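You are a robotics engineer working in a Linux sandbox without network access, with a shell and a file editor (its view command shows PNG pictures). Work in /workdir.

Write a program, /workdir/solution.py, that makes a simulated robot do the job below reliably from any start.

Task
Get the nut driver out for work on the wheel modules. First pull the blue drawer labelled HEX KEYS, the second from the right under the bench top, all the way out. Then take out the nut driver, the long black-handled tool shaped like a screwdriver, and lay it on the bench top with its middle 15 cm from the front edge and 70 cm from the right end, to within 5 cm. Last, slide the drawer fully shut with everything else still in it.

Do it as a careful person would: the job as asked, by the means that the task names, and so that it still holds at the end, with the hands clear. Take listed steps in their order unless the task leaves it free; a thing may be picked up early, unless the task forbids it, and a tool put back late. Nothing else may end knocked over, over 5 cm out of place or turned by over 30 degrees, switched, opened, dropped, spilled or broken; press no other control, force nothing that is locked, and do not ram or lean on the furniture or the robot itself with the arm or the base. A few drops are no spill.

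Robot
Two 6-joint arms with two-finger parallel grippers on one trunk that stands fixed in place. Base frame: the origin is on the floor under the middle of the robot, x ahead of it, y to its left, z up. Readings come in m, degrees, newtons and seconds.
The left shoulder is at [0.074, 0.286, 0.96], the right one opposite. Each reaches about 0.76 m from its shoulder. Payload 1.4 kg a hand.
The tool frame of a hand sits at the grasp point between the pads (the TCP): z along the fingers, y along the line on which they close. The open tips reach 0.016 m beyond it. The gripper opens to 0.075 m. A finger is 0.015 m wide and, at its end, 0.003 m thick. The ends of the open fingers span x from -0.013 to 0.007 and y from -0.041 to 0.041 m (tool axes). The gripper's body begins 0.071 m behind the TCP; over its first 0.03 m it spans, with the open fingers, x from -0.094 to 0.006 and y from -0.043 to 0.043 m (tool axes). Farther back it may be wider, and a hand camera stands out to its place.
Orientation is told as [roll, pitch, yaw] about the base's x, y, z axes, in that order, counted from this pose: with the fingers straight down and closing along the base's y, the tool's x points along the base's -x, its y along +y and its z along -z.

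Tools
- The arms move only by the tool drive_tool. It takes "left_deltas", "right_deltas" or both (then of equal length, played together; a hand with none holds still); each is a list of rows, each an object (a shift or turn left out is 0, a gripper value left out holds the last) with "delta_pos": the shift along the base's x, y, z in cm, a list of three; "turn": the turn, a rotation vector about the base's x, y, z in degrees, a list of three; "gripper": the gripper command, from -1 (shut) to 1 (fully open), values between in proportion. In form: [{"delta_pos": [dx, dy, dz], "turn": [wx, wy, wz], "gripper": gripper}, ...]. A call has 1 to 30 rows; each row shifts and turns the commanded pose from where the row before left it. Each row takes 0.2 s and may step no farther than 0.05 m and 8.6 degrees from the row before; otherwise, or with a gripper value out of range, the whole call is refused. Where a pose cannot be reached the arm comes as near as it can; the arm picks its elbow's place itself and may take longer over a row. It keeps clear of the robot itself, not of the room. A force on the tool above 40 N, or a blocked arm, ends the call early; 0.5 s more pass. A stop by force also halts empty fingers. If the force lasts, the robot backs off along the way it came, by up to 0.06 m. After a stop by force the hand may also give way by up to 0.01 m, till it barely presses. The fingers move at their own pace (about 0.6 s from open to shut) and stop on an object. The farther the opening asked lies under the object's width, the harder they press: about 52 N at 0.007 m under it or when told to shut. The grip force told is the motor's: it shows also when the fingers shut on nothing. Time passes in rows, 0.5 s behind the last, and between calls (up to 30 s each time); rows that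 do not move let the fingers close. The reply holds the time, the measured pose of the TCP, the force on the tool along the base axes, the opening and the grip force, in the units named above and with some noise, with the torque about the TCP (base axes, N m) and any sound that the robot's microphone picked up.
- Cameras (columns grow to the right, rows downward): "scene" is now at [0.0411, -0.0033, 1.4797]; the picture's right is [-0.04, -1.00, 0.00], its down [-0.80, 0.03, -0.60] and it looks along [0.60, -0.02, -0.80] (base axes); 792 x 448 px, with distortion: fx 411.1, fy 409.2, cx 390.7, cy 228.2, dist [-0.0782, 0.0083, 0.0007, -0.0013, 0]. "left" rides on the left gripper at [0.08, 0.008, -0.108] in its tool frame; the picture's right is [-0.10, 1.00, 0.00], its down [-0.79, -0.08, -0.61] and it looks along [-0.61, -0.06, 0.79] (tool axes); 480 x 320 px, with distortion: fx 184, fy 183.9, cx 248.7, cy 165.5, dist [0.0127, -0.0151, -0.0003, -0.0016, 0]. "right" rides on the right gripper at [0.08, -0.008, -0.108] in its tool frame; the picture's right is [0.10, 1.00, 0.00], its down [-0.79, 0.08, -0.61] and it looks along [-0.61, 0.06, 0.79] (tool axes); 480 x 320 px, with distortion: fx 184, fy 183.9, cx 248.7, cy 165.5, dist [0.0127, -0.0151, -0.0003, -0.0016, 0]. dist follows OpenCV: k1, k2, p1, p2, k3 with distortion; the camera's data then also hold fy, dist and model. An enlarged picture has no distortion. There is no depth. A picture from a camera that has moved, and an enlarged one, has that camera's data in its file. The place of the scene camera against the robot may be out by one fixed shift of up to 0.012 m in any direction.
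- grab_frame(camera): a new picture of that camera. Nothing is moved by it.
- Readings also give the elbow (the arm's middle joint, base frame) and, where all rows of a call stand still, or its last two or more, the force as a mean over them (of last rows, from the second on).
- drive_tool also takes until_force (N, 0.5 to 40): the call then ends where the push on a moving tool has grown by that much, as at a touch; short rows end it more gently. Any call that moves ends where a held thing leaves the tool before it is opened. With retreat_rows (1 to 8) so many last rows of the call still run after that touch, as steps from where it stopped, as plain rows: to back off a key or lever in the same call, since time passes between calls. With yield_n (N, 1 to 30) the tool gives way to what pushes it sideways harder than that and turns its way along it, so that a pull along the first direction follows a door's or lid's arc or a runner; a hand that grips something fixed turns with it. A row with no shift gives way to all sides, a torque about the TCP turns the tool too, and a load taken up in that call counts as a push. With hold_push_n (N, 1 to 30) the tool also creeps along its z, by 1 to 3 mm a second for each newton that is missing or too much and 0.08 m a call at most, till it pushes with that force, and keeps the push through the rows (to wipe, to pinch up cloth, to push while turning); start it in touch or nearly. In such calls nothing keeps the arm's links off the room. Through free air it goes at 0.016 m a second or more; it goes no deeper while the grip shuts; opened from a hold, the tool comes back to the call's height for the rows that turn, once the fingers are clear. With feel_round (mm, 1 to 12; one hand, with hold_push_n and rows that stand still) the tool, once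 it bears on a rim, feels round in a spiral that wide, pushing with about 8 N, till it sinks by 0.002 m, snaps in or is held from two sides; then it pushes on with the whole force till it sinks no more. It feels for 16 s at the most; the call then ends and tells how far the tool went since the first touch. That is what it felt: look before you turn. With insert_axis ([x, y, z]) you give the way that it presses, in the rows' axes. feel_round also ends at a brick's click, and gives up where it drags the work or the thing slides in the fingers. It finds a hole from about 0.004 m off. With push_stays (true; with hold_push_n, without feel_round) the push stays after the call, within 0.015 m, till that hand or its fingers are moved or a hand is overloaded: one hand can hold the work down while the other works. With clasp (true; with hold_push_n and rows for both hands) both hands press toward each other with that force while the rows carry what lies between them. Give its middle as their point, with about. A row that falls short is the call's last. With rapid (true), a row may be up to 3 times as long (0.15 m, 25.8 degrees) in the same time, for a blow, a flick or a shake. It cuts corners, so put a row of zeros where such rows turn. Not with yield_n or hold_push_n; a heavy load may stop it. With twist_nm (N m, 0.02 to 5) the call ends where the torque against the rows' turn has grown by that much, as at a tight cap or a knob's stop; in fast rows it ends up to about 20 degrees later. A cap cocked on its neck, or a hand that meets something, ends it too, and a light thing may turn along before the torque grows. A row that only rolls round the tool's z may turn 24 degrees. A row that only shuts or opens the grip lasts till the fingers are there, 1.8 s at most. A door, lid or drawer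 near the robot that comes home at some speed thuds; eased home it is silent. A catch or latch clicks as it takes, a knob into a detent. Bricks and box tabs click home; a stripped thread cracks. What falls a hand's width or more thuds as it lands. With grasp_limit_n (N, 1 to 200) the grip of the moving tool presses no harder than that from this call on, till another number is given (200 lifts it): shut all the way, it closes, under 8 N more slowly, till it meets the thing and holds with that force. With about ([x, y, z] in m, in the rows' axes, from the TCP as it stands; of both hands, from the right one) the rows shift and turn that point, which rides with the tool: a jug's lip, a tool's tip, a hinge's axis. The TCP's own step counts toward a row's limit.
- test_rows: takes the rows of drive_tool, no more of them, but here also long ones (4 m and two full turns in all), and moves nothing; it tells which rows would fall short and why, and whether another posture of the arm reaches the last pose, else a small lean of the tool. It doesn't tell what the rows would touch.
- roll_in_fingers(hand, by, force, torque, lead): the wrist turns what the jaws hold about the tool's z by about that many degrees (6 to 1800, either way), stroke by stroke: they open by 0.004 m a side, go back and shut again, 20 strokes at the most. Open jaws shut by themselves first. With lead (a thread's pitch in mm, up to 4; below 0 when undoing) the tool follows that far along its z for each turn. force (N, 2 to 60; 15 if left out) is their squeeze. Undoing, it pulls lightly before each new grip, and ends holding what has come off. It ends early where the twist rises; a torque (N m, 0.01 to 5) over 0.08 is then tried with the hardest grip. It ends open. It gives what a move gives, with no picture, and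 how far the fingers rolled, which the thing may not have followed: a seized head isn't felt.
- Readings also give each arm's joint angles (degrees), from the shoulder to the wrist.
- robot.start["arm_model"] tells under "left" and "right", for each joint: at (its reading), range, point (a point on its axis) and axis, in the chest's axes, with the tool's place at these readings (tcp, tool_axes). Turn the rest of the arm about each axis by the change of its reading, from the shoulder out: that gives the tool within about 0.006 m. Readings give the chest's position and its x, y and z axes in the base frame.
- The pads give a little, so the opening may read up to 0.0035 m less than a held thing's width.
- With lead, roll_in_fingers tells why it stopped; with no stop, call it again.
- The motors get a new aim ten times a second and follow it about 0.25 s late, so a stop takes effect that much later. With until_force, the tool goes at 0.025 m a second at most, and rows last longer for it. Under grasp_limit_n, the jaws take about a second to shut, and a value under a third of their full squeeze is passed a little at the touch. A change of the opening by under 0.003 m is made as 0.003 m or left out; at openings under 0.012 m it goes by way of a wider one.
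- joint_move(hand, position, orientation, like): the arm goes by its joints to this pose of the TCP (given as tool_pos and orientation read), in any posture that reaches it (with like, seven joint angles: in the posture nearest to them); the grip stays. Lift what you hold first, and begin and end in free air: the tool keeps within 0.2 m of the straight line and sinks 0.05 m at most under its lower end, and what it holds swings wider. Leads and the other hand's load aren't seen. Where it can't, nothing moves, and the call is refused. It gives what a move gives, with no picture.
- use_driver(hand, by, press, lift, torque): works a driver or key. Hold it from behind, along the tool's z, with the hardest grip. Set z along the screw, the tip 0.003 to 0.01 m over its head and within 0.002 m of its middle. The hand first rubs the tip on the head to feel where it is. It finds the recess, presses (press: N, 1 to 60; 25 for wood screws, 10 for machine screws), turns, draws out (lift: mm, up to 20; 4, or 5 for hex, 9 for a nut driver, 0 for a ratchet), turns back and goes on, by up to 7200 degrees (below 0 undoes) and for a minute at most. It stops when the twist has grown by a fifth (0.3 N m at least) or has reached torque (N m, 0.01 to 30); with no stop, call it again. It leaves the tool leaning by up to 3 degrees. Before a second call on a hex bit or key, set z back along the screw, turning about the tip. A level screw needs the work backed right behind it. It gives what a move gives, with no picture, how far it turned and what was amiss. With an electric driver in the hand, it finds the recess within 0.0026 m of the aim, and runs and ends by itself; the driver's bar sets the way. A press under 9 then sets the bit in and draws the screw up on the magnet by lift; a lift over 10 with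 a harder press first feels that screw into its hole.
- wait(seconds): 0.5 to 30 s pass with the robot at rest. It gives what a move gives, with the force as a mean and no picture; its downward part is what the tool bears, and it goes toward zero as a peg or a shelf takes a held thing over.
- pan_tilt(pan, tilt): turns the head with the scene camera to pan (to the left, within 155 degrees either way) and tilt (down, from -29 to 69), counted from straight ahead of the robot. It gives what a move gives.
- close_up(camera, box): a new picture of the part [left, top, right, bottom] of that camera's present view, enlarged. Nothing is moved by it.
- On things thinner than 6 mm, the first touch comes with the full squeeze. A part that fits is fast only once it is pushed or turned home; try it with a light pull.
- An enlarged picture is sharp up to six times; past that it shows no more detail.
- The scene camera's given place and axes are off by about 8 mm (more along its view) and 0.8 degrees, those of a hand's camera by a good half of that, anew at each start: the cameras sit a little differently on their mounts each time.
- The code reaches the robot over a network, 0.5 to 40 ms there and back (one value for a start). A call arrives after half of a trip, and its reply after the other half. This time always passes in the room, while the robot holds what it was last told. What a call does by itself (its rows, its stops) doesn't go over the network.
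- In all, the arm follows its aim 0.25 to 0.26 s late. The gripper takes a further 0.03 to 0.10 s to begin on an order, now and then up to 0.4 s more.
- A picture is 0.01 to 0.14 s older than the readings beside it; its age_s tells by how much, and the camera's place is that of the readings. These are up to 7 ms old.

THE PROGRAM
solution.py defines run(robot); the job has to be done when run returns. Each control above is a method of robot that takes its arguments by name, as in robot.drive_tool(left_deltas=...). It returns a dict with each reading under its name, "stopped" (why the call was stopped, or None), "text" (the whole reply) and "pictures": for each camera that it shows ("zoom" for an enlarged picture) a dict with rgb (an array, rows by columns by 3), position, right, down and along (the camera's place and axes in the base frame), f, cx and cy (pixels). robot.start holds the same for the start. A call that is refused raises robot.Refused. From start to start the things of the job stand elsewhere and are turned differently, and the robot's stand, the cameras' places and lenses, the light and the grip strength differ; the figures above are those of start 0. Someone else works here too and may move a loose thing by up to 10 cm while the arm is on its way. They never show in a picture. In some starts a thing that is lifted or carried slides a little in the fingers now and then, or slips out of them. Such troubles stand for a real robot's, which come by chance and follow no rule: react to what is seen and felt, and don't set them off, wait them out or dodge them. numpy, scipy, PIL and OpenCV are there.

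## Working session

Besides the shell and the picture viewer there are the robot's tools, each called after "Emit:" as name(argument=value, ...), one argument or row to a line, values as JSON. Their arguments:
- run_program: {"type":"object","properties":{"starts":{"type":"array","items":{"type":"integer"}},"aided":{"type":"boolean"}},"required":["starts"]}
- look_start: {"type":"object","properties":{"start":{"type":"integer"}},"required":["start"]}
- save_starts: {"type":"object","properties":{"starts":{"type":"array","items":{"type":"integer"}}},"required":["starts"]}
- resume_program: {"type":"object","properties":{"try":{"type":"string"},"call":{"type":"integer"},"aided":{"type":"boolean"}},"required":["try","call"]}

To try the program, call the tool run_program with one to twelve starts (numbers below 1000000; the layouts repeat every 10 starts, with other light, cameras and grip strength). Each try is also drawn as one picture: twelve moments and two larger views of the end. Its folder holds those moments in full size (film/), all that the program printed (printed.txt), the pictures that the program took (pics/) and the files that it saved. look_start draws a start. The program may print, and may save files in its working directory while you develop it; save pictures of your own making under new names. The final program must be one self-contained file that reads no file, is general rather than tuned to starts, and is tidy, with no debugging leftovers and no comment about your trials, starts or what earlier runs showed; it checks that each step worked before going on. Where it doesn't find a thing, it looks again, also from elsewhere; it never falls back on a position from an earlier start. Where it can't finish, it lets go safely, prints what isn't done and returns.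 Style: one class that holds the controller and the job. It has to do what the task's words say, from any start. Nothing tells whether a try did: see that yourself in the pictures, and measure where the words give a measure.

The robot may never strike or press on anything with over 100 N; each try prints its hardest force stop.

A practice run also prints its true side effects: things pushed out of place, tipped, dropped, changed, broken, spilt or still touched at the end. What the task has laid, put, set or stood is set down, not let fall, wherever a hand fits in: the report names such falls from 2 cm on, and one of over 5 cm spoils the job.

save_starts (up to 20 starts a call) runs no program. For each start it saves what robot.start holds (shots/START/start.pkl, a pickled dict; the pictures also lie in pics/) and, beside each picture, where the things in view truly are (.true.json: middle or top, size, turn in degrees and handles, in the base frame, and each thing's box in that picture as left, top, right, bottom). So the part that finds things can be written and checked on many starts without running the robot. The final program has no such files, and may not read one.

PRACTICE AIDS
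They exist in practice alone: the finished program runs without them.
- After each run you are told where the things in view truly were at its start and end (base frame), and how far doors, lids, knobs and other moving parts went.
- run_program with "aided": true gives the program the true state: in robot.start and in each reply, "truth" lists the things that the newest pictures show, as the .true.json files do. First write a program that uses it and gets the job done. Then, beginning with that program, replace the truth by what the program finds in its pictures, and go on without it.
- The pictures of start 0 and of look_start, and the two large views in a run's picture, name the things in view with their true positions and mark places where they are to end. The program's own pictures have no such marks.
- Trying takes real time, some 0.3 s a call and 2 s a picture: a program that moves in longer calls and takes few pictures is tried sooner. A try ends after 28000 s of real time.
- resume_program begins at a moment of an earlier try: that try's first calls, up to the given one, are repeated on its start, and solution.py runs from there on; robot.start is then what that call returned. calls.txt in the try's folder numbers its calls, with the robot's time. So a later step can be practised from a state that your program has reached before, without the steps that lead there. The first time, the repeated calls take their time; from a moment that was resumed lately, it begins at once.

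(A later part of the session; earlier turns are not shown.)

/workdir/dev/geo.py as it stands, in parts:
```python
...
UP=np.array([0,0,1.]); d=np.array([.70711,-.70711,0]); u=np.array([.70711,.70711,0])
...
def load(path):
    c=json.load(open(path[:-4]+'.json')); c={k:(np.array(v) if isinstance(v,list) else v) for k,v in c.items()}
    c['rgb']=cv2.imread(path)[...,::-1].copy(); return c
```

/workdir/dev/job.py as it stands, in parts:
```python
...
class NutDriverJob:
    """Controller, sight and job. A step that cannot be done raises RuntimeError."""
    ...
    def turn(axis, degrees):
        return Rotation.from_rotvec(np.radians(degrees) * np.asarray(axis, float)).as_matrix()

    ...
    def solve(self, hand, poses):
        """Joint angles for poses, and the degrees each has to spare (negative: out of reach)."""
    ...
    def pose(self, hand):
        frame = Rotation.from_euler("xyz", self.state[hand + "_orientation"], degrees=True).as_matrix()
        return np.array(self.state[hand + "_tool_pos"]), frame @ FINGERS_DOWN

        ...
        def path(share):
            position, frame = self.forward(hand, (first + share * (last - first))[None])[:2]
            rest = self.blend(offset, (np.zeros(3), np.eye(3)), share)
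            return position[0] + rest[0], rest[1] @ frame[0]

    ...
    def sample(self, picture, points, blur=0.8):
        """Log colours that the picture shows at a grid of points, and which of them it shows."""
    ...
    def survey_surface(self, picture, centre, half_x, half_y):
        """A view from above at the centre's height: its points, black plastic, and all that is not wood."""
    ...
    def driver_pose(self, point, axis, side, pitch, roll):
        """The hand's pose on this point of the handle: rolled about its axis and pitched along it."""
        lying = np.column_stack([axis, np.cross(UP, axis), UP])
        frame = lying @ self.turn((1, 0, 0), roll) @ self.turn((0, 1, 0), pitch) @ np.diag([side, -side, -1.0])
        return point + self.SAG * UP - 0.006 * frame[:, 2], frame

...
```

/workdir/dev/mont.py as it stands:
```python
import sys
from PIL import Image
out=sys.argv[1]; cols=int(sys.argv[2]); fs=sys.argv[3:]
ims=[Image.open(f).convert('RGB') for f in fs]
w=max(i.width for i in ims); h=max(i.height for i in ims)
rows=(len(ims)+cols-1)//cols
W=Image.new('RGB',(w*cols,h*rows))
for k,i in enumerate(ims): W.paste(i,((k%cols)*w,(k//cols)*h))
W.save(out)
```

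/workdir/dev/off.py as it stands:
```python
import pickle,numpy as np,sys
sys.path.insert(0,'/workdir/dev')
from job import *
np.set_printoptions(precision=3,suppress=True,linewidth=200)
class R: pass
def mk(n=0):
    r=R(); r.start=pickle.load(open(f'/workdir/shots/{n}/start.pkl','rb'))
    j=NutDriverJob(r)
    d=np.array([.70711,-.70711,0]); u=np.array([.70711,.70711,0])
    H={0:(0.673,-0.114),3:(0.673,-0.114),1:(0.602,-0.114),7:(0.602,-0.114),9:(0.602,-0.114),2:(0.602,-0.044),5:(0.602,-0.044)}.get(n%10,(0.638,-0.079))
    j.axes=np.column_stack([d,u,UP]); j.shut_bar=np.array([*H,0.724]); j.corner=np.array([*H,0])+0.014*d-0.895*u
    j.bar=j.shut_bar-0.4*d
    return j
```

View /workdir/runs/010_start1/film.png

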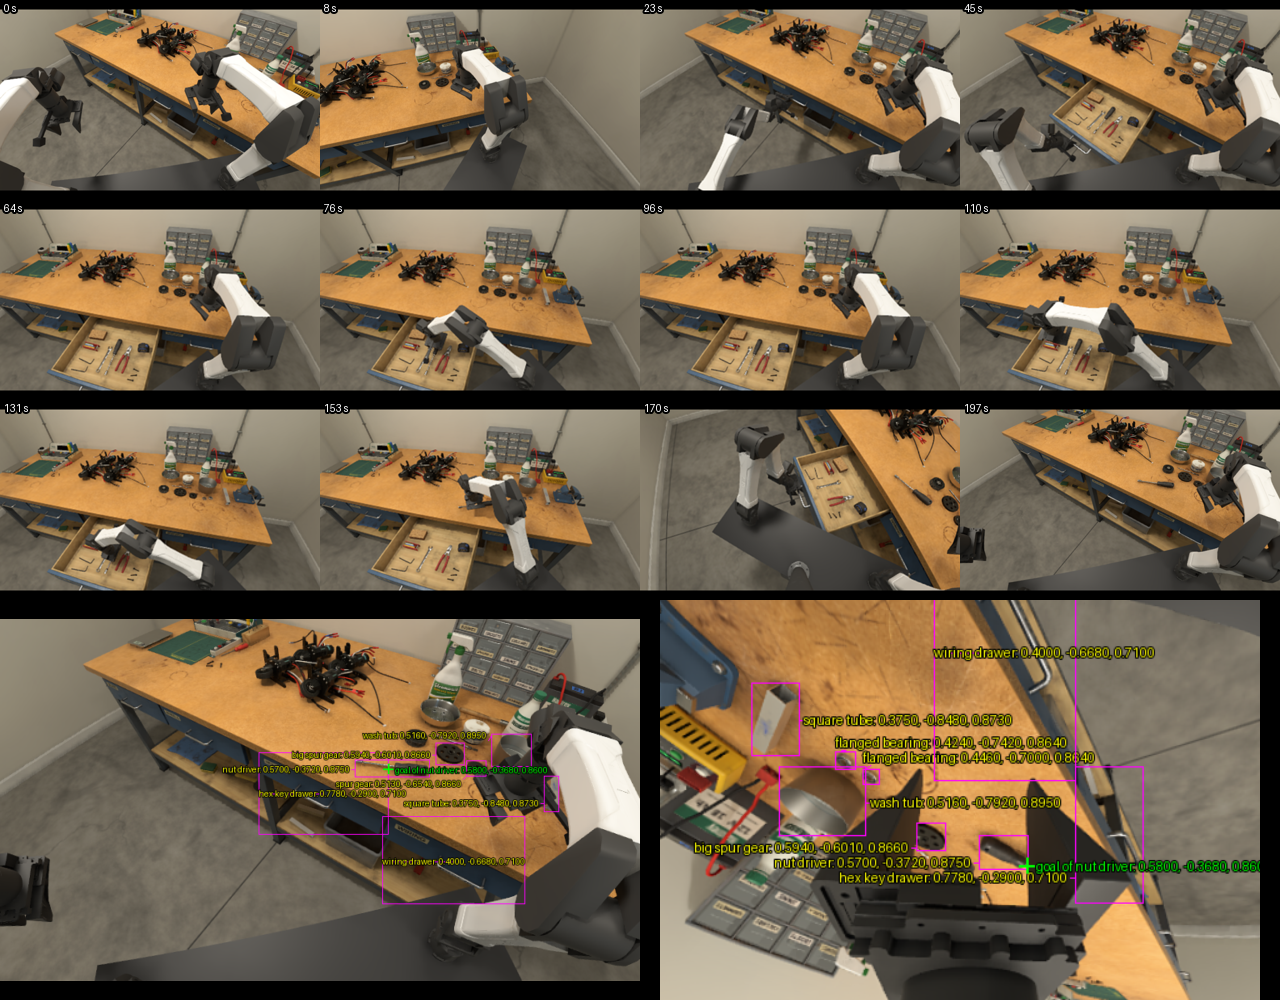

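```bash
cd /workdir; f(){ awk -v a=$2 -v b=$3 '/^      #/{n=substr($1,2)+0; if(n>=a&&n<=b)print}' runs/$1/log.txt | cut -c7-170; }; echo; f 010_start0 26 44; echo; f 010_start0 96 110; echo; f 010_start1 142 152; echo; f 010_start1 58 74; ls runs/010_start1/pics | grep png | tr '\n' ' '; grep truth runs/010_start1/log.txt | uniq
```

```text
#26 t38.6 l n1 [0.6336, -0.1417, 0.7417] [70.9, 0.0, -134.7] F [-5.7, 5.9, 4.8] g 0.0561 q [ 40  90   0  48 -29  86 -92]
#27 t39.4 l n1 [0.6349, -0.1434, 0.7405] [70.9, 0.0, -134.7] F [-12.3, 10.4, 7.5] g 0.0561 q [ 40  91   0  46 -28  86 -92]
#28 t40.1 l n1 [0.6375, -0.1458, 0.74] [70.9, 0.0, -134.7] F [-12.2, 11.4, 7.9] g 0.0561 q [ 40  92   0  43 -26  86 -92]
#29 t40.9 l n1 [0.6394, -0.148, 0.7393] [70.9, 0.0, -134.7] F [-9.1, 8.3, 5.5] g 0.0561 q [ 40  93   0  41 -25  86 -92]
#30 t41.6 l n1 [0.6409, -0.1503, 0.7374] [70.9, 0.0, -134.8] F [-8.4, 7.0, 5.5] g 0.0561 q [ 40  95   0  37 -23  86 -92]
#31 t42.4 l n1 [0.6435, -0.1522, 0.7374] [71.0, 0.0, -134.8] F [-8.0, 5.9, 5.0] g 0.0561 q [ 40  97   0  34 -22  86 -92]
#32 t43.7 l n1 [0.6413, -0.1505, 0.7284] [69.8, -0.8, -134.5] F [-8.4, 7.4, 4.7] g 0.0119 q [ 40  97   0  34 -20  86 -91]
#33 t50.3 l n30 [0.388, 0.1028, 0.7262] [28.7, -0.8, -134.3] F [9.4, -6.0, -13.3] g 0.0119 q [ 35  36   0 138 -22  85 -98]
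#34 t51.1 l n1 [0.3877, 0.103, 0.7263] [28.7, -0.7, -134.3] F [11.2, -5.4, -16.2] g 0.0119 q [ 35  36   0 138 -22  85 -98]
#35 t52.7 l n5 [0.3684, 0.122, 0.7261] [28.1, -0.6, -134.3] F [12.3, -7.1, -19.0] g 0.0119 q [ 35  33   0 144 -25  85 -98]
#36 t53.4 l n1 [0.3655, 0.1247, 0.7256] [28.0, -0.6, -134.3] F [11.4, -6.1, -17.0] g 0.0119 q [ 34  33   0 145 -26  85 -98]
#37 t54.2 l n1 [0.3621, 0.1284, 0.7255] [28.0, -0.6, -134.2] F [11.3, -6.4, -17.5] g 0.0119 q [ 34  33   0 146 -26  85 -99]
#38 t55.0 l n1 [0.3595, 0.1312, 0.7255] [27.9, -0.6, -134.2] F [9.6, -6.6, -16.8] g 0.0119 q [ 34  32   0 147 -27  85 -99]
#39 t55.7 l n1 [0.3569, 0.1333, 0.7252] [27.8, -0.6, -134.3] F [11.0, -6.1, -17.2] g 0.0119 q [ 34  32   0 148 -27  85 -99]
#40 t56.5 l n1 [0.3541, 0.1363, 0.7253] [27.7, -0.6, -134.2] F [11.9, -7.4, -21.7] g 0.0119 q [ 34  32   0 148 -28  85 -99]
#41 t57.2 l n1 [0.3539, 0.1363, 0.7254] [27.9, -0.7, -134.4] F [15.6, -9.9, -23.5] g 0.0119 q [ 34  32   0 149 -28  84 -99]
#42 t58.2 l n1 [0.3566, 0.1343, 0.7259] [29.0, -1.2, -134.5] F [1.0, 0.2, 0.1] g 0.0119 q [ 33  32   0 149 -29  84 -99]
#43 t59.0 l n1 [0.3567, 0.1343, 0.726] [28.9, -1.1, -134.5] F [0.9, -1.5, -1.5] g 0.0119 q [ 33  32   0 149 -29  84 -99]
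#44 t59.9 l n1 [0.3559, 0.1353, 0.7254] [28.6, -1.2, -134.4] F [1.5, -0.6, -2.5] g 0.0398 q [ 33  32   0 149 -29  84 -99]

#96 t129.1 l n1 [0.2188, 0.4524, 1.0184] [10.4, -11.5, -1.5] F [-0.5, 0.1, 0.2] g 0.0398 q [-36 -18   0 110  72  91 -37]
#97 t135.4 l n28 [0.3167, 0.1781, 0.8894] [27.9, -1.1, -134.2] F [0.7, -1.1, 0.8] g 0.0398 q [  30  -19    0  148   24   82 -103]
#98 t137.0 l n5 [0.3291, 0.1667, 0.803] [28.6, -0.9, -134.6] F [1.4, 0.7, 2.6] g 0.0398 q [  30    3    0  156   -7   82 -102]
#99 t138.7 l n6 [0.34, 0.1469, 0.7503] [28.0, -1.4, -134.8] F [-1.4, 1.4, 2.6] g 0.0398 q [  33   23    0  153  -23   83 -100]
#100 t140.7 l n7 [0.3579, 0.1332, 0.7243] [28.0, -1.4, -134.7] F [-1.6, 1.2, 5.0] g 0.0398 q [ 33  32   0 147 -27  83 -99]
#101 t141.7 l n1 [0.3575, 0.1335, 0.7241] [27.9, -1.8, -133.8] F [-2.2, 2.4, 3.0] g 0.0122 q [ 33  32   0 147 -27  84 -98]
#102 t148.2 l n30 [0.6286, -0.1331, 0.7279] [65.5, -0.5, -133.7] F [-11.8, 10.2, 8.1] g 0.0119 q [ 40  88   0  50 -23  86 -91]
#103 t149.2 l n2 [0.6331, -0.1374, 0.7278] [65.8, -0.5, -133.7] F [-12.6, 10.0, 7.7] g 0.0116 q [ 40  90   0  45 -21  86 -91]
#104 t150.0 l n1 [0.6359, -0.1398, 0.7278] [65.8, -0.5, -133.7] F [-19.2, 13.8, 10.4] g 0.0116 q [ 40  92   0  42 -20  86 -91]
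#105 t150.7 l n1 [0.6388, -0.1436, 0.7279] [65.9, -0.5, -133.7] F [-13.7, 11.1, 7.6] g 0.0116 q [ 40  94   0  38 -17  86 -91]
#106 t151.5 l n1 [0.6419, -0.1476, 0.7277] [65.9, -0.5, -133.8] F [-15.2, 12.8, 9.8] g 0.0116 q [ 40  96   0  32 -14  87 -91]
#107 t152.4 l n1 [0.644, -0.1478, 0.7285] [65.7, -0.5, -133.5] F [-1.7, 0.9, 0.9] g 0.0116 q [ 40  97   0  30 -13  87 -91]
#108 t153.2 l n1 [0.6441, -0.1477, 0.7284] [65.7, -0.5, -133.5] F [-0.7, 0.8, 0.5] g 0.0116 q [ 40  97   0  30 -13  87 -91]
#109 t154.1 l n1 [0.6439, -0.1478, 0.7284] [65.7, -0.5, -133.5] F [-0.4, 0.7, -0.2] g 0.0398 q [ 40  97   0  30 -13  87 -91]
#110 t155.7 l n5 [0.6004, -0.1088, 0.745] [64.6, -0.7, -133.6] F [7.9, -6.7, -6.6] g 0.0398 q [ 40  76   0  72 -32  86 -91]

#142 t171.6 l n1 [0.3432, 0.1889, 0.7181] [-30.3, 0.3, 43.7] F [0.0, 1.5, 2.4] g 0.0112 q [  4  35   0 146 -24  70  52]
#143 t178.1 l n30 [0.6103, -0.0692, 0.7142] [-65.0, -1.0, 43.5] F [-12.5, 9.5, 6.6] g 0.0108 q [ 26  83   0  65 -31  72  80]
#144 t179.3 l n3 [0.6189, -0.0775, 0.7144] [-65.2, -1.0, 43.5] F [-11.7, 10.0, 5.8] g 0.0108 q [ 26  85   0  59 -28  72  80]
#145 t180.0 l n1 [0.6226, -0.0811, 0.7142] [-65.2, -1.0, 43.5] F [-13.2, 10.4, 6.6] g 0.0108 q [ 26  87   0  56 -26  72  80]
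#146 t180.8 l n1 [0.6262, -0.0848, 0.7142] [-65.2, -1.0, 43.5] F [-13.0, 9.4, 7.3] g 0.0108 q [ 26  88   0  53 -25  72  80]
#147 t181.5 l n1 [0.629, -0.0875, 0.7145] [-65.2, -1.0, 43.5] F [-15.3, 10.8, 8.6] g 0.0108 q [ 27  89   0  51 -24  72  80]
#148 t182.2 l n1 [0.6322, -0.0905, 0.7142] [-65.2, -1.0, 43.5] F [-14.1, 10.7, 6.1] g 0.0108 q [ 27  90   0  48 -22  72  80]
#149 t182.9 l n1 [0.6347, -0.0931, 0.7143] [-65.1, -1.0, 43.4] F [-19.5, 14.6, 9.2] g 0.0108 q [ 27  91   0  45 -20  72  80]
#150 t183.9 l n1 [0.6338, -0.0922, 0.7151] [-64.7, -0.6, 42.2] F [2.6, -1.3, 0.1] g 0.0107 q [ 26  92   0  44 -19  71  80]
#151 t184.6 l n1 [0.6339, -0.092, 0.7149] [-64.7, -0.6, 42.3] F [3.4, -0.2, 0.2] g 0.0107 q [ 26  92   0  44 -19  71  80]
#152 t185.6 l n1 [0.6355, -0.0914, 0.7144] [-64.5, -0.7, 42.9] F [3.6, -1.3, -1.1] g 0.0396 q [ 26  92   0  44 -19  72  80]

#58 t74.6 r n1 [0.495, -0.0403, 0.7718] [10.8, -9.9, -47.1] F [1.6, 0.3, 1.1] g 0.054 q [28 54  0 74 39 97 74]
#59 t76.1 r n5 [0.5016, -0.0403, 0.7418] [10.1, -9.9, -48.7] F [-6.1, -3.1, 1.7] g 0.054 q [28 59  0 72 37 97 75]
#60 t76.9 r n1 [0.5017, -0.0407, 0.7376] [9.9, -9.8, -48.6] F [-4.5, -2.7, 1.9] g 0.054 q [28 60  0 71 37 97 75]
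#61 t77.6 r n1 [0.5031, -0.0402, 0.7351] [9.9, -9.8, -48.7] F [-4.8, -2.7, 1.3] g 0.054 q [28 60  0 71 37 97 75]
#62 t78.4 r n1 [0.5038, -0.0398, 0.7317] [9.9, -9.8, -48.7] F [-5.4, -3.1, 1.1] g 0.054 q [28 61  0 70 37 97 75]
#63 t79.1 r n1 [0.5047, -0.0392, 0.7285] [9.9, -9.8, -48.7] F [-8.9, -3.9, 3.2] g 0.054 q [28 61  0 70 36 97 75]
#64 t79.8 r n1 [0.5065, -0.0392, 0.7252] [10.0, -9.8, -48.7] F [-5.7, -0.7, 1.5] g 0.054 q [28 62  0 69 36 97 75]
#65 t80.6 r n1 [0.5067, -0.0392, 0.7233] [10.0, -9.8, -48.8] F [-5.9, -3.5, 2.7] g 0.054 q [28 62  0 69 36 97 75]
#66 t81.5 r n1 [0.5082, -0.0382, 0.7202] [10.1, -9.8, -48.8] F [-10.0, -5.2, 2.4] g 0.054 q [28 63  0 69 36 97 75]
#67 t82.2 r n1 [0.5088, -0.038, 0.7177] [10.0, -9.8, -48.8] F [-7.3, -4.4, 2.4] g 0.054 q [28 64  0 68 36 97 75]
#68 t83.0 r n1 [0.5105, -0.0383, 0.7144] [10.0, -9.8, -48.9] F [-9.8, -4.3, 2.7] g 0.054 q [28 64  0 68 36 97 75]
#69 t83.7 r n1 [0.5117, -0.0389, 0.7123] [10.2, -9.9, -49.0] F [-8.8, -4.1, 2.5] g 0.054 q [28 65  0 68 36 97 75]
#70 t84.4 r n1 [0.5128, -0.0383, 0.71] [10.2, -9.9, -49.0] F [-5.8, -2.2, 2.4] g 0.054 q [28 65  0 67 36 97 75]
#71 t85.2 r n1 [0.5131, -0.0383, 0.7099] [10.3, -9.9, -48.9] F [-5.2, -2.1, 3.3] g 0.054 q [28 65  0 67 36 97 75]
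#72 t85.9 r n1 [0.513, -0.0382, 0.7098] [10.3, -9.9, -48.9] F [-6.2, -2.7, 4.9] g 0.054 q [28 65  0 67 36 97 75]
#73 grab_frame {'camera': 'right'}
#74 t86.8 r n1 [0.5131, -0.0382, 0.7098] [10.3, -9.9, -48.9] F [-5.5, -2.6, 4.1] g 0.0541 q [28 65  0 67 36 97 75]
000_left.png 000_right.png 000_scene.png 005_scene.png 007_scene.png 009_zoom.png 011_zoom.png 016_left.png 055_zoom.png 057_zoom.png 060_zoom.png 065_right.png 067_right.png 085_right.png 093_zoom.png 095_zoom.png 098_zoom.png 103_right.png 105_right.png 126_right.png 156_zoom.png 158_zoom.png 183_zoom.png       truth driver [0.481, -0.008, 0.704] [[0.53, -0.056, 0.704]] 136.0 0
      truth driver [0.57, -0.372, 0.875] [[0.543, -0.434, 0.875]] 66.0 0
```

```bash
cd /workdir; python3 dev/mont.py m1.png 3 $(ls runs/010_start1/pics/*right.png | tail -n +2) $(ls runs/010_start0/pics/*right.png | tail -n +2)
```

```text
(no output)
```

View /workdir/m1.png

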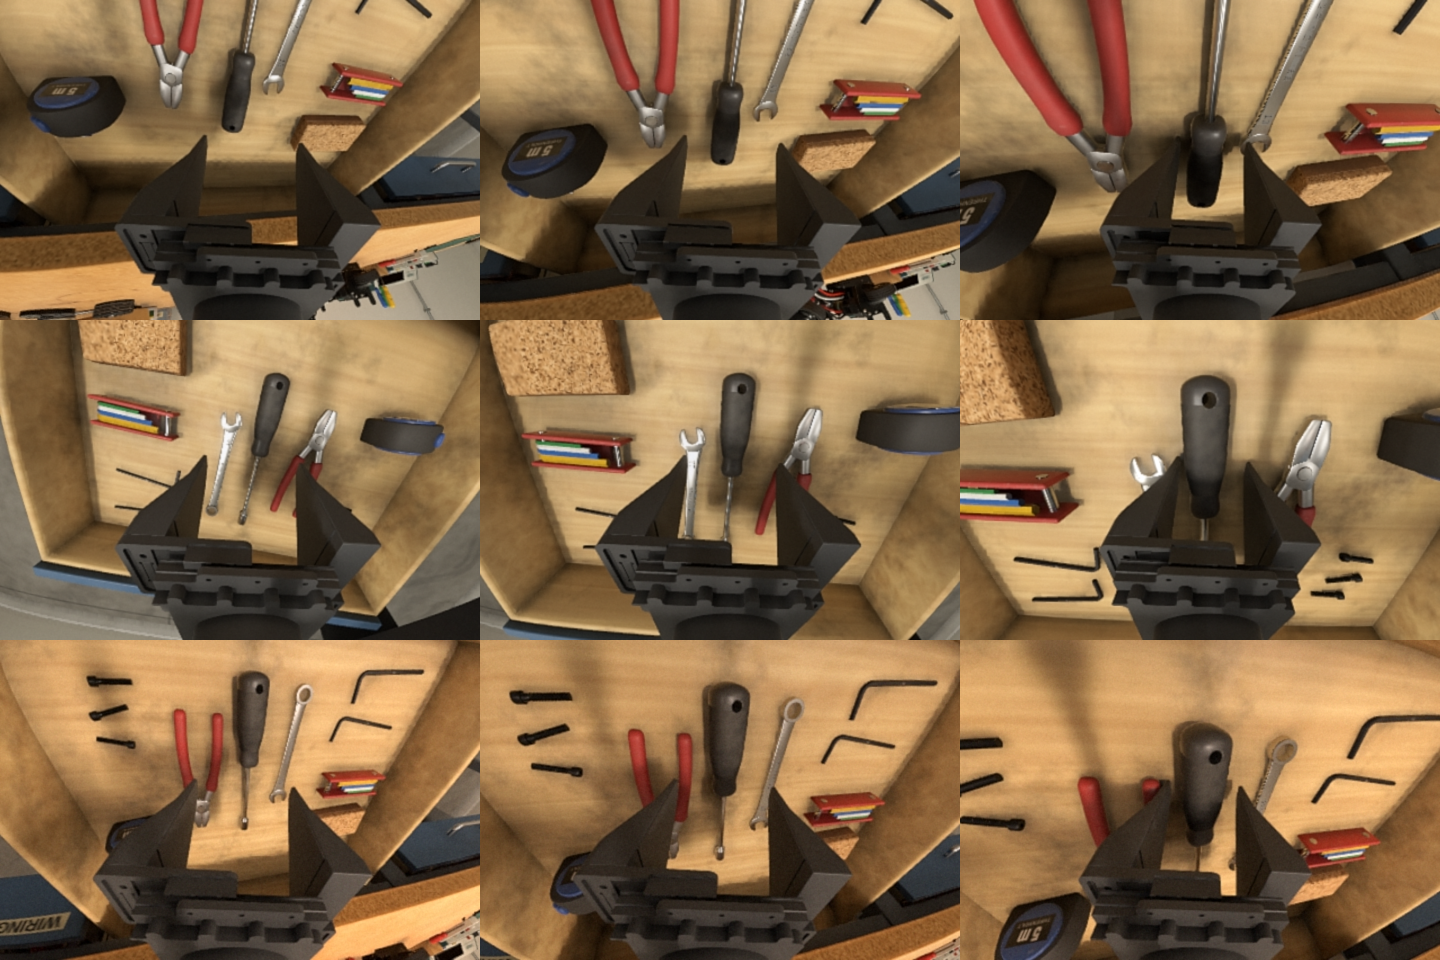

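```bash
cd /workdir; cat > dev/e5.py <<'E'

def run(robot):
    j=NutDriverJob(robot); d=np.array([.7071,-.7071,0]); last=j.pose('left')[0]; out=[]
    for i in range(22):
        r=robot.drive_tool(left_deltas=[{'delta_pos':list(0.1*d)}]*2); j.state=r
        p=j.pose('left')[0]; out.append('%.1f/%.0f%s%s'%(1000*(p-last)@d,-d@r['left_contact_force'],'T' if 'thud' in r['text'] else '','S' if r['stopped'] else '')); last=p
        if r['stopped']: break
    print(' '.join(out))
E
cat dev/job.py dev/e5.py > solution.py
```

```text
(no output)
```

Emit:
resume_program(
  try="010_start1",
  call=144,
  aided=true,
)

```text
start 1: the program ran to its end; ended at 191 s after 12 calls; force stops 1, the hardest at 40 N; side effects: drawer is still touched; picture: runs/011_start1/film.png
truly, at the start (base frame, m): hex key drawer middle [0.778, -0.29, 0.71], slid to 0.0 (shut 0.0, open 0.4); workbench right end top [0.389, -0.629, 0.86], turned -135.0 degrees
truly, at the end (base frame, m): hex key drawer middle [0.778, -0.29, 0.71], slid to 0.0 (shut 0.0, open 0.4); nut driver middle [0.57, -0.372, 0.875], turned 66.0 degrees; workbench right end top [0.389, -0.629, 0.86], turned -135.0 degrees; flanged bearing middle [0.446, -0.7, 0.864], turned -55.0 degrees; flanged bearing middle [0.424, -0.742, 0.864], turned -35.0 degrees; spur gear middle [0.513, -0.654, 0.866], turned 173.0 degrees; wiring drawer middle [0.4, -0.668, 0.71], slid to 0.0 (shut 0.0, open 0.4); module four drive sensor plug middle [0.783, -0.433, 0.863], turned 113.0 degrees; big spur gear middle [0.594, -0.601, 0.866], turned 9.0 degrees; square tube middle [0.375, -0.848, 0.873], turned -133.0 degrees; drive sensor cable middle [0.91, -0.37, 0.874]; wash tub middle [0.516, -0.792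, 0.895], turned -135.0 degrees; module four wheel middle [1.012, -0.195, 0.907], turned to -0.0 degrees (shut 0.0, open 360.0); masking tape middle [0.538, -0.58, 0.701], turned -135.0 degrees; dusty wheel middle [0.682, -0.513, 0.873], turned -125.0 degrees; module two red drive lead plug middle [1.046, -0.163, 0.865], turned 93.0 degrees
truly, parts that move: hex key drawer slides from 0 (shut) to 400 (open) mm: 0 at the start, 0 to 400 on the way, 0 at the end; wiring drawer slides from 0 (shut) to 400 (open) mm: 0 at the start, 0 to 0 on the way, 0 at the end; module four wheel turns from 0 (shut) to 360 (open) degrees: -0 at the start, -0 to -0 on the way, -0 at the end; module four steering fork turns from 0 (shut) to 360 (open) degrees: 42 at the start, 42 to 42 on the way, 42 at the end
3.0/15 2.8/15 2.1/15 1.8/15 2.3/16 0.1/16 2.7/17 3.0/15 2.2/16 1.9/15 0.6/24 -1.6/-5S
```

Emit:
resume_program(
  try="010_start0",
  call=102,
  aided=true,
)

```text
start 0: the program ran to its end; ended at 170 s after 22 calls; force stops 1, the hardest at 40 N; side effects: drawer is still touched; picture: runs/012_start0/film.png
truly, at the start (base frame, m): hex key drawer middle [0.849, -0.29, 0.71], slid to 0.0 (shut 0.0, open 0.4); workbench right end top [0.46, -0.629, 0.86], turned -135.0 degrees; flanged bearing middle [0.516, -0.7, 0.864], turned -55.0 degrees; flanged bearing middle [0.495, -0.742, 0.864], turned -35.0 degrees; spur gear middle [0.583, -0.654, 0.866], turned 173.0 degrees; wiring drawer middle [0.471, -0.668, 0.71], slid to 0.0 (shut 0.0, open 0.4); square tube middle [0.446, -0.848, 0.873], turned -133.0 degrees
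truly, at the end (base frame, m): hex key drawer middle [0.849, -0.29, 0.71], slid to -0.0 (shut 0.0, open 0.4); nut driver middle [0.645, -0.357, 0.875], turned 60.0 degrees; workbench right end top [0.46, -0.629, 0.86], turned -135.0 degrees; module two steering sensor plug middle [0.963, -0.245, 0.879], turned 129.0 degrees; module two drive sensor plug middle [0.979, -0.236, 0.867], turned 110.0 degrees; module four drive sensor plug middle [0.854, -0.433, 0.863], turned 113.0 degrees; flanged bearing middle [0.516, -0.7, 0.864], turned -55.0 degrees; flanged bearing middle [0.495, -0.742, 0.864], turned -35.0 degrees; spur gear middle [0.583, -0.654, 0.866], turned 173.0 degrees; dusty wheel middle [0.753, -0.513, 0.873], turned -125.0 degrees; module four steering sensor plug middle [0.908, -0.434, 0.863], turned 41.0 degrees; wiring drawer middle [0.471, -0.668, 0.71], slid to 0.0 (shut 0.0, open 0.4); drive sensor cable middle [0.98, -0.369, 0.874]; square tube middle [0.446, -0.848, 0.873], turned -133.0 degrees
truly, parts that move: hex key drawer slides from 0 (shut) to 400 (open) mm: 0 at the start, 0 to 400 on the way, -0 at the end; wiring drawer slides from 0 (shut) to 400 (open) mm: 0 at the start, 0 to 0 on the way, 0 at the end
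2.1/23 1.8/14 2.5/21 1.8/16 2.5/15 2.1/16 2.0/15 1.1/15 2.0/15 1.8/15 1.6/21 0.8/21 1.7/8 0.0/8 0.4/5 -0.4/12 0.6/9 -0.2/7 0.0/9 -0.1/8 0.3/7 -0.1/6
```

```bash
cd /workdir; ls runs/010_start0/pics | grep zoom.png | tr '\n' ' '; python3 - <<'E'
import sys; sys.path.insert(0,'/workdir/dev')
from off import *
from geo import load
import glob
outs=[]
for n,f,sp,grip in ((0,3,(0.652,-0.382,0.875),(-1,0,15)),(1,4,(0.585,-0.366,0.875),(1,10,-10))):
    j=mk(n); c=load(sorted(glob.glob(f'runs/010_start{n}/pics/*zoom.png'))[f+(n==0)]); c['position']=c['position']+(0.03 if n==0 else -0.011)*UP
    spot=np.array(sp)
    points,black,other=j.survey_surface(c,spot,0.2,0.2)
    m=cv2.morphologyEx(np.uint8(other), cv2.MORPH_OPEN, np.ones((3, 3), np.uint8))
    col,_=j.sample(c,points); im=np.uint8(np.exp(col)-4); im2=im.copy(); im2[m>0]=(255,0,255); outs+= [im[::-1,::-1],im2[::-1,::-1]]
    taken=points[m>0]; side,pitch,gr=grip
    for heading in range(0,360,30):
        axis=j.turn(UP,heading)@j.axes[:,0]; middle=spot-j.MIDDLE*axis
        beyond = np.clip((taken - middle) @ axis, j.BUTT, j.TIP)[:, None] * axis
        free = np.linalg.norm(taken - middle - beyond, axis=1).min(initial=0.05)
        P=[j.driver_pose(middle+0.01*axis,axis,side,pitch,r) for r in range(-35,36,5)]
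        q,s=j.solve('right',P+[(p+0.06*UP,f) for p,f in P]); print(n,heading-45,'free %.3f'%free,'j7',int(q[7,6]),np.round(s.reshape(2,-1).min(0)).astype(int))
cv2.imwrite('m1.png',cv2.resize(np.hstack(outs),None,fx=1.6,fy=1.6)[...,::-1])
E
```

```text
017_zoom.png 019_zoom.png 059_zoom.png 061_zoom.png 064_zoom.png 111_zoom.png 113_zoom.png 137_zoom.png 0 -45 free 0.013 j7 38 [-175 -164 -154 -143 -133 -123 -113 -103  -93  -84  -76  -69  -58  -47  -40]
0 -15 free 0.050 j7 7 [-119 -116 -114 -112 -110 -107 -105 -103 -101  -99  -97  -96  -94  -92  -91]
0 15 free 0.050 j7 -23 [ -65  -70  -75  -80  -85  -91  -97 -103 -110 -116 -123 -129 -136 -143 -150]
0 45 free 0.050 j7 -54 [   4  -24  -42  -55  -69  -79  -91 -103 -115 -129 -142 -155 -169 -183 -196]
0 75 free 0.050 j7 -85 [  24   10  -21  -43  -60  -75  -88 -103 -118 -133 -149 -165 -181 -198 -214]
0 105 free 0.026 j7 -114 [   5   -3  -25  -55  -54  -60  -86  -99 -113 -128 -143 -158 -172 -187 -203]
0 135 free 0.012 j7 -118 [-120 -131 -131 -130 -137 -143 -137 -139 -155 -160 -168 -178 -187 -196 -205]
0 165 free 0.050 j7 -118 [-252 -234 -244 -246 -244 -228 -240 -244 -236 -230 -243 -240 -244 -248 -252]
0 195 free 0.050 j7 118 [-224 -219 -212 -205 -198 -200 -182 -191 -193 -192 -187 -190 -185 -173 -175]
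0 225 free 0.050 j7 118 [-195 -181 -171 -159 -146 -133 -121 -111  -93  -89  -91  -69  -62  -60  -42]
0 255 free 0.050 j7 99 [-212 -196 -179 -163 -146 -132 -117 -102  -87  -72  -49  -29  -23    9   20]
0 285 free 0.026 j7 69 [-208 -193 -178 -162 -147 -132 -117 -103  -89  -76  -65  -51  -26    3   19]
1 -45 free 0.016 j7 -118 [-208 -179 -180 -197 -169 -142 -150 -142 -103  -82  -87  -92  -97 -100 -103]
1 -15 free 0.050 j7 -118 [-250 -249 -245 -243 -242 -239 -236 -229 -212 -205 -212 -221 -231 -241 -252]
1 15 free 0.050 j7 118 [-183 -176 -168 -161 -153 -146 -151 -184 -194 -201 -192 -191 -214 -224 -202]
1 45 free 0.050 j7 118 [ -31  -31  -30  -29  -26  -23  -91 -115 -118 -141 -172 -182 -168 -196 -219]
1 75 free 0.050 j7 90 [  27   27   27   25   11  -34  -63 -100  -96 -109 -137 -162 -183 -200 -216]
1 105 free 0.024 j7 61 [  37   28   17    1  -27  -49  -65  -80  -95 -110 -125 -140 -154 -169 -184]
1 135 free 0.015 j7 33 [ -21  -34  -43  -54  -64  -73  -81  -88  -95 -103 -111 -119 -127 -135 -143]
1 165 free 0.050 j7 6 [ -82  -84  -86  -88  -89  -91  -93  -95  -96  -98 -100 -101 -103 -104 -106]
1 195 free 0.050 j7 -19 [-123 -119 -115 -110 -106 -102  -98  -93  -88  -83  -78  -73  -69  -63  -57]
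1 225 free 0.050 j7 -46 [-162 -151 -139 -128 -116 -104  -93  -82  -72  -62  -48  -37  -11    9   20]
1 255 free 0.050 j7 -75 [-201 -185 -169 -152 -136 -118  -99  -75  -52  -36   -3   16   29   39   42]
1 285 free 0.025 j7 -105 [-225 -205 -184 -159 -128 -117 -128 -112  -69   -1   11   11   11   11   11]
```

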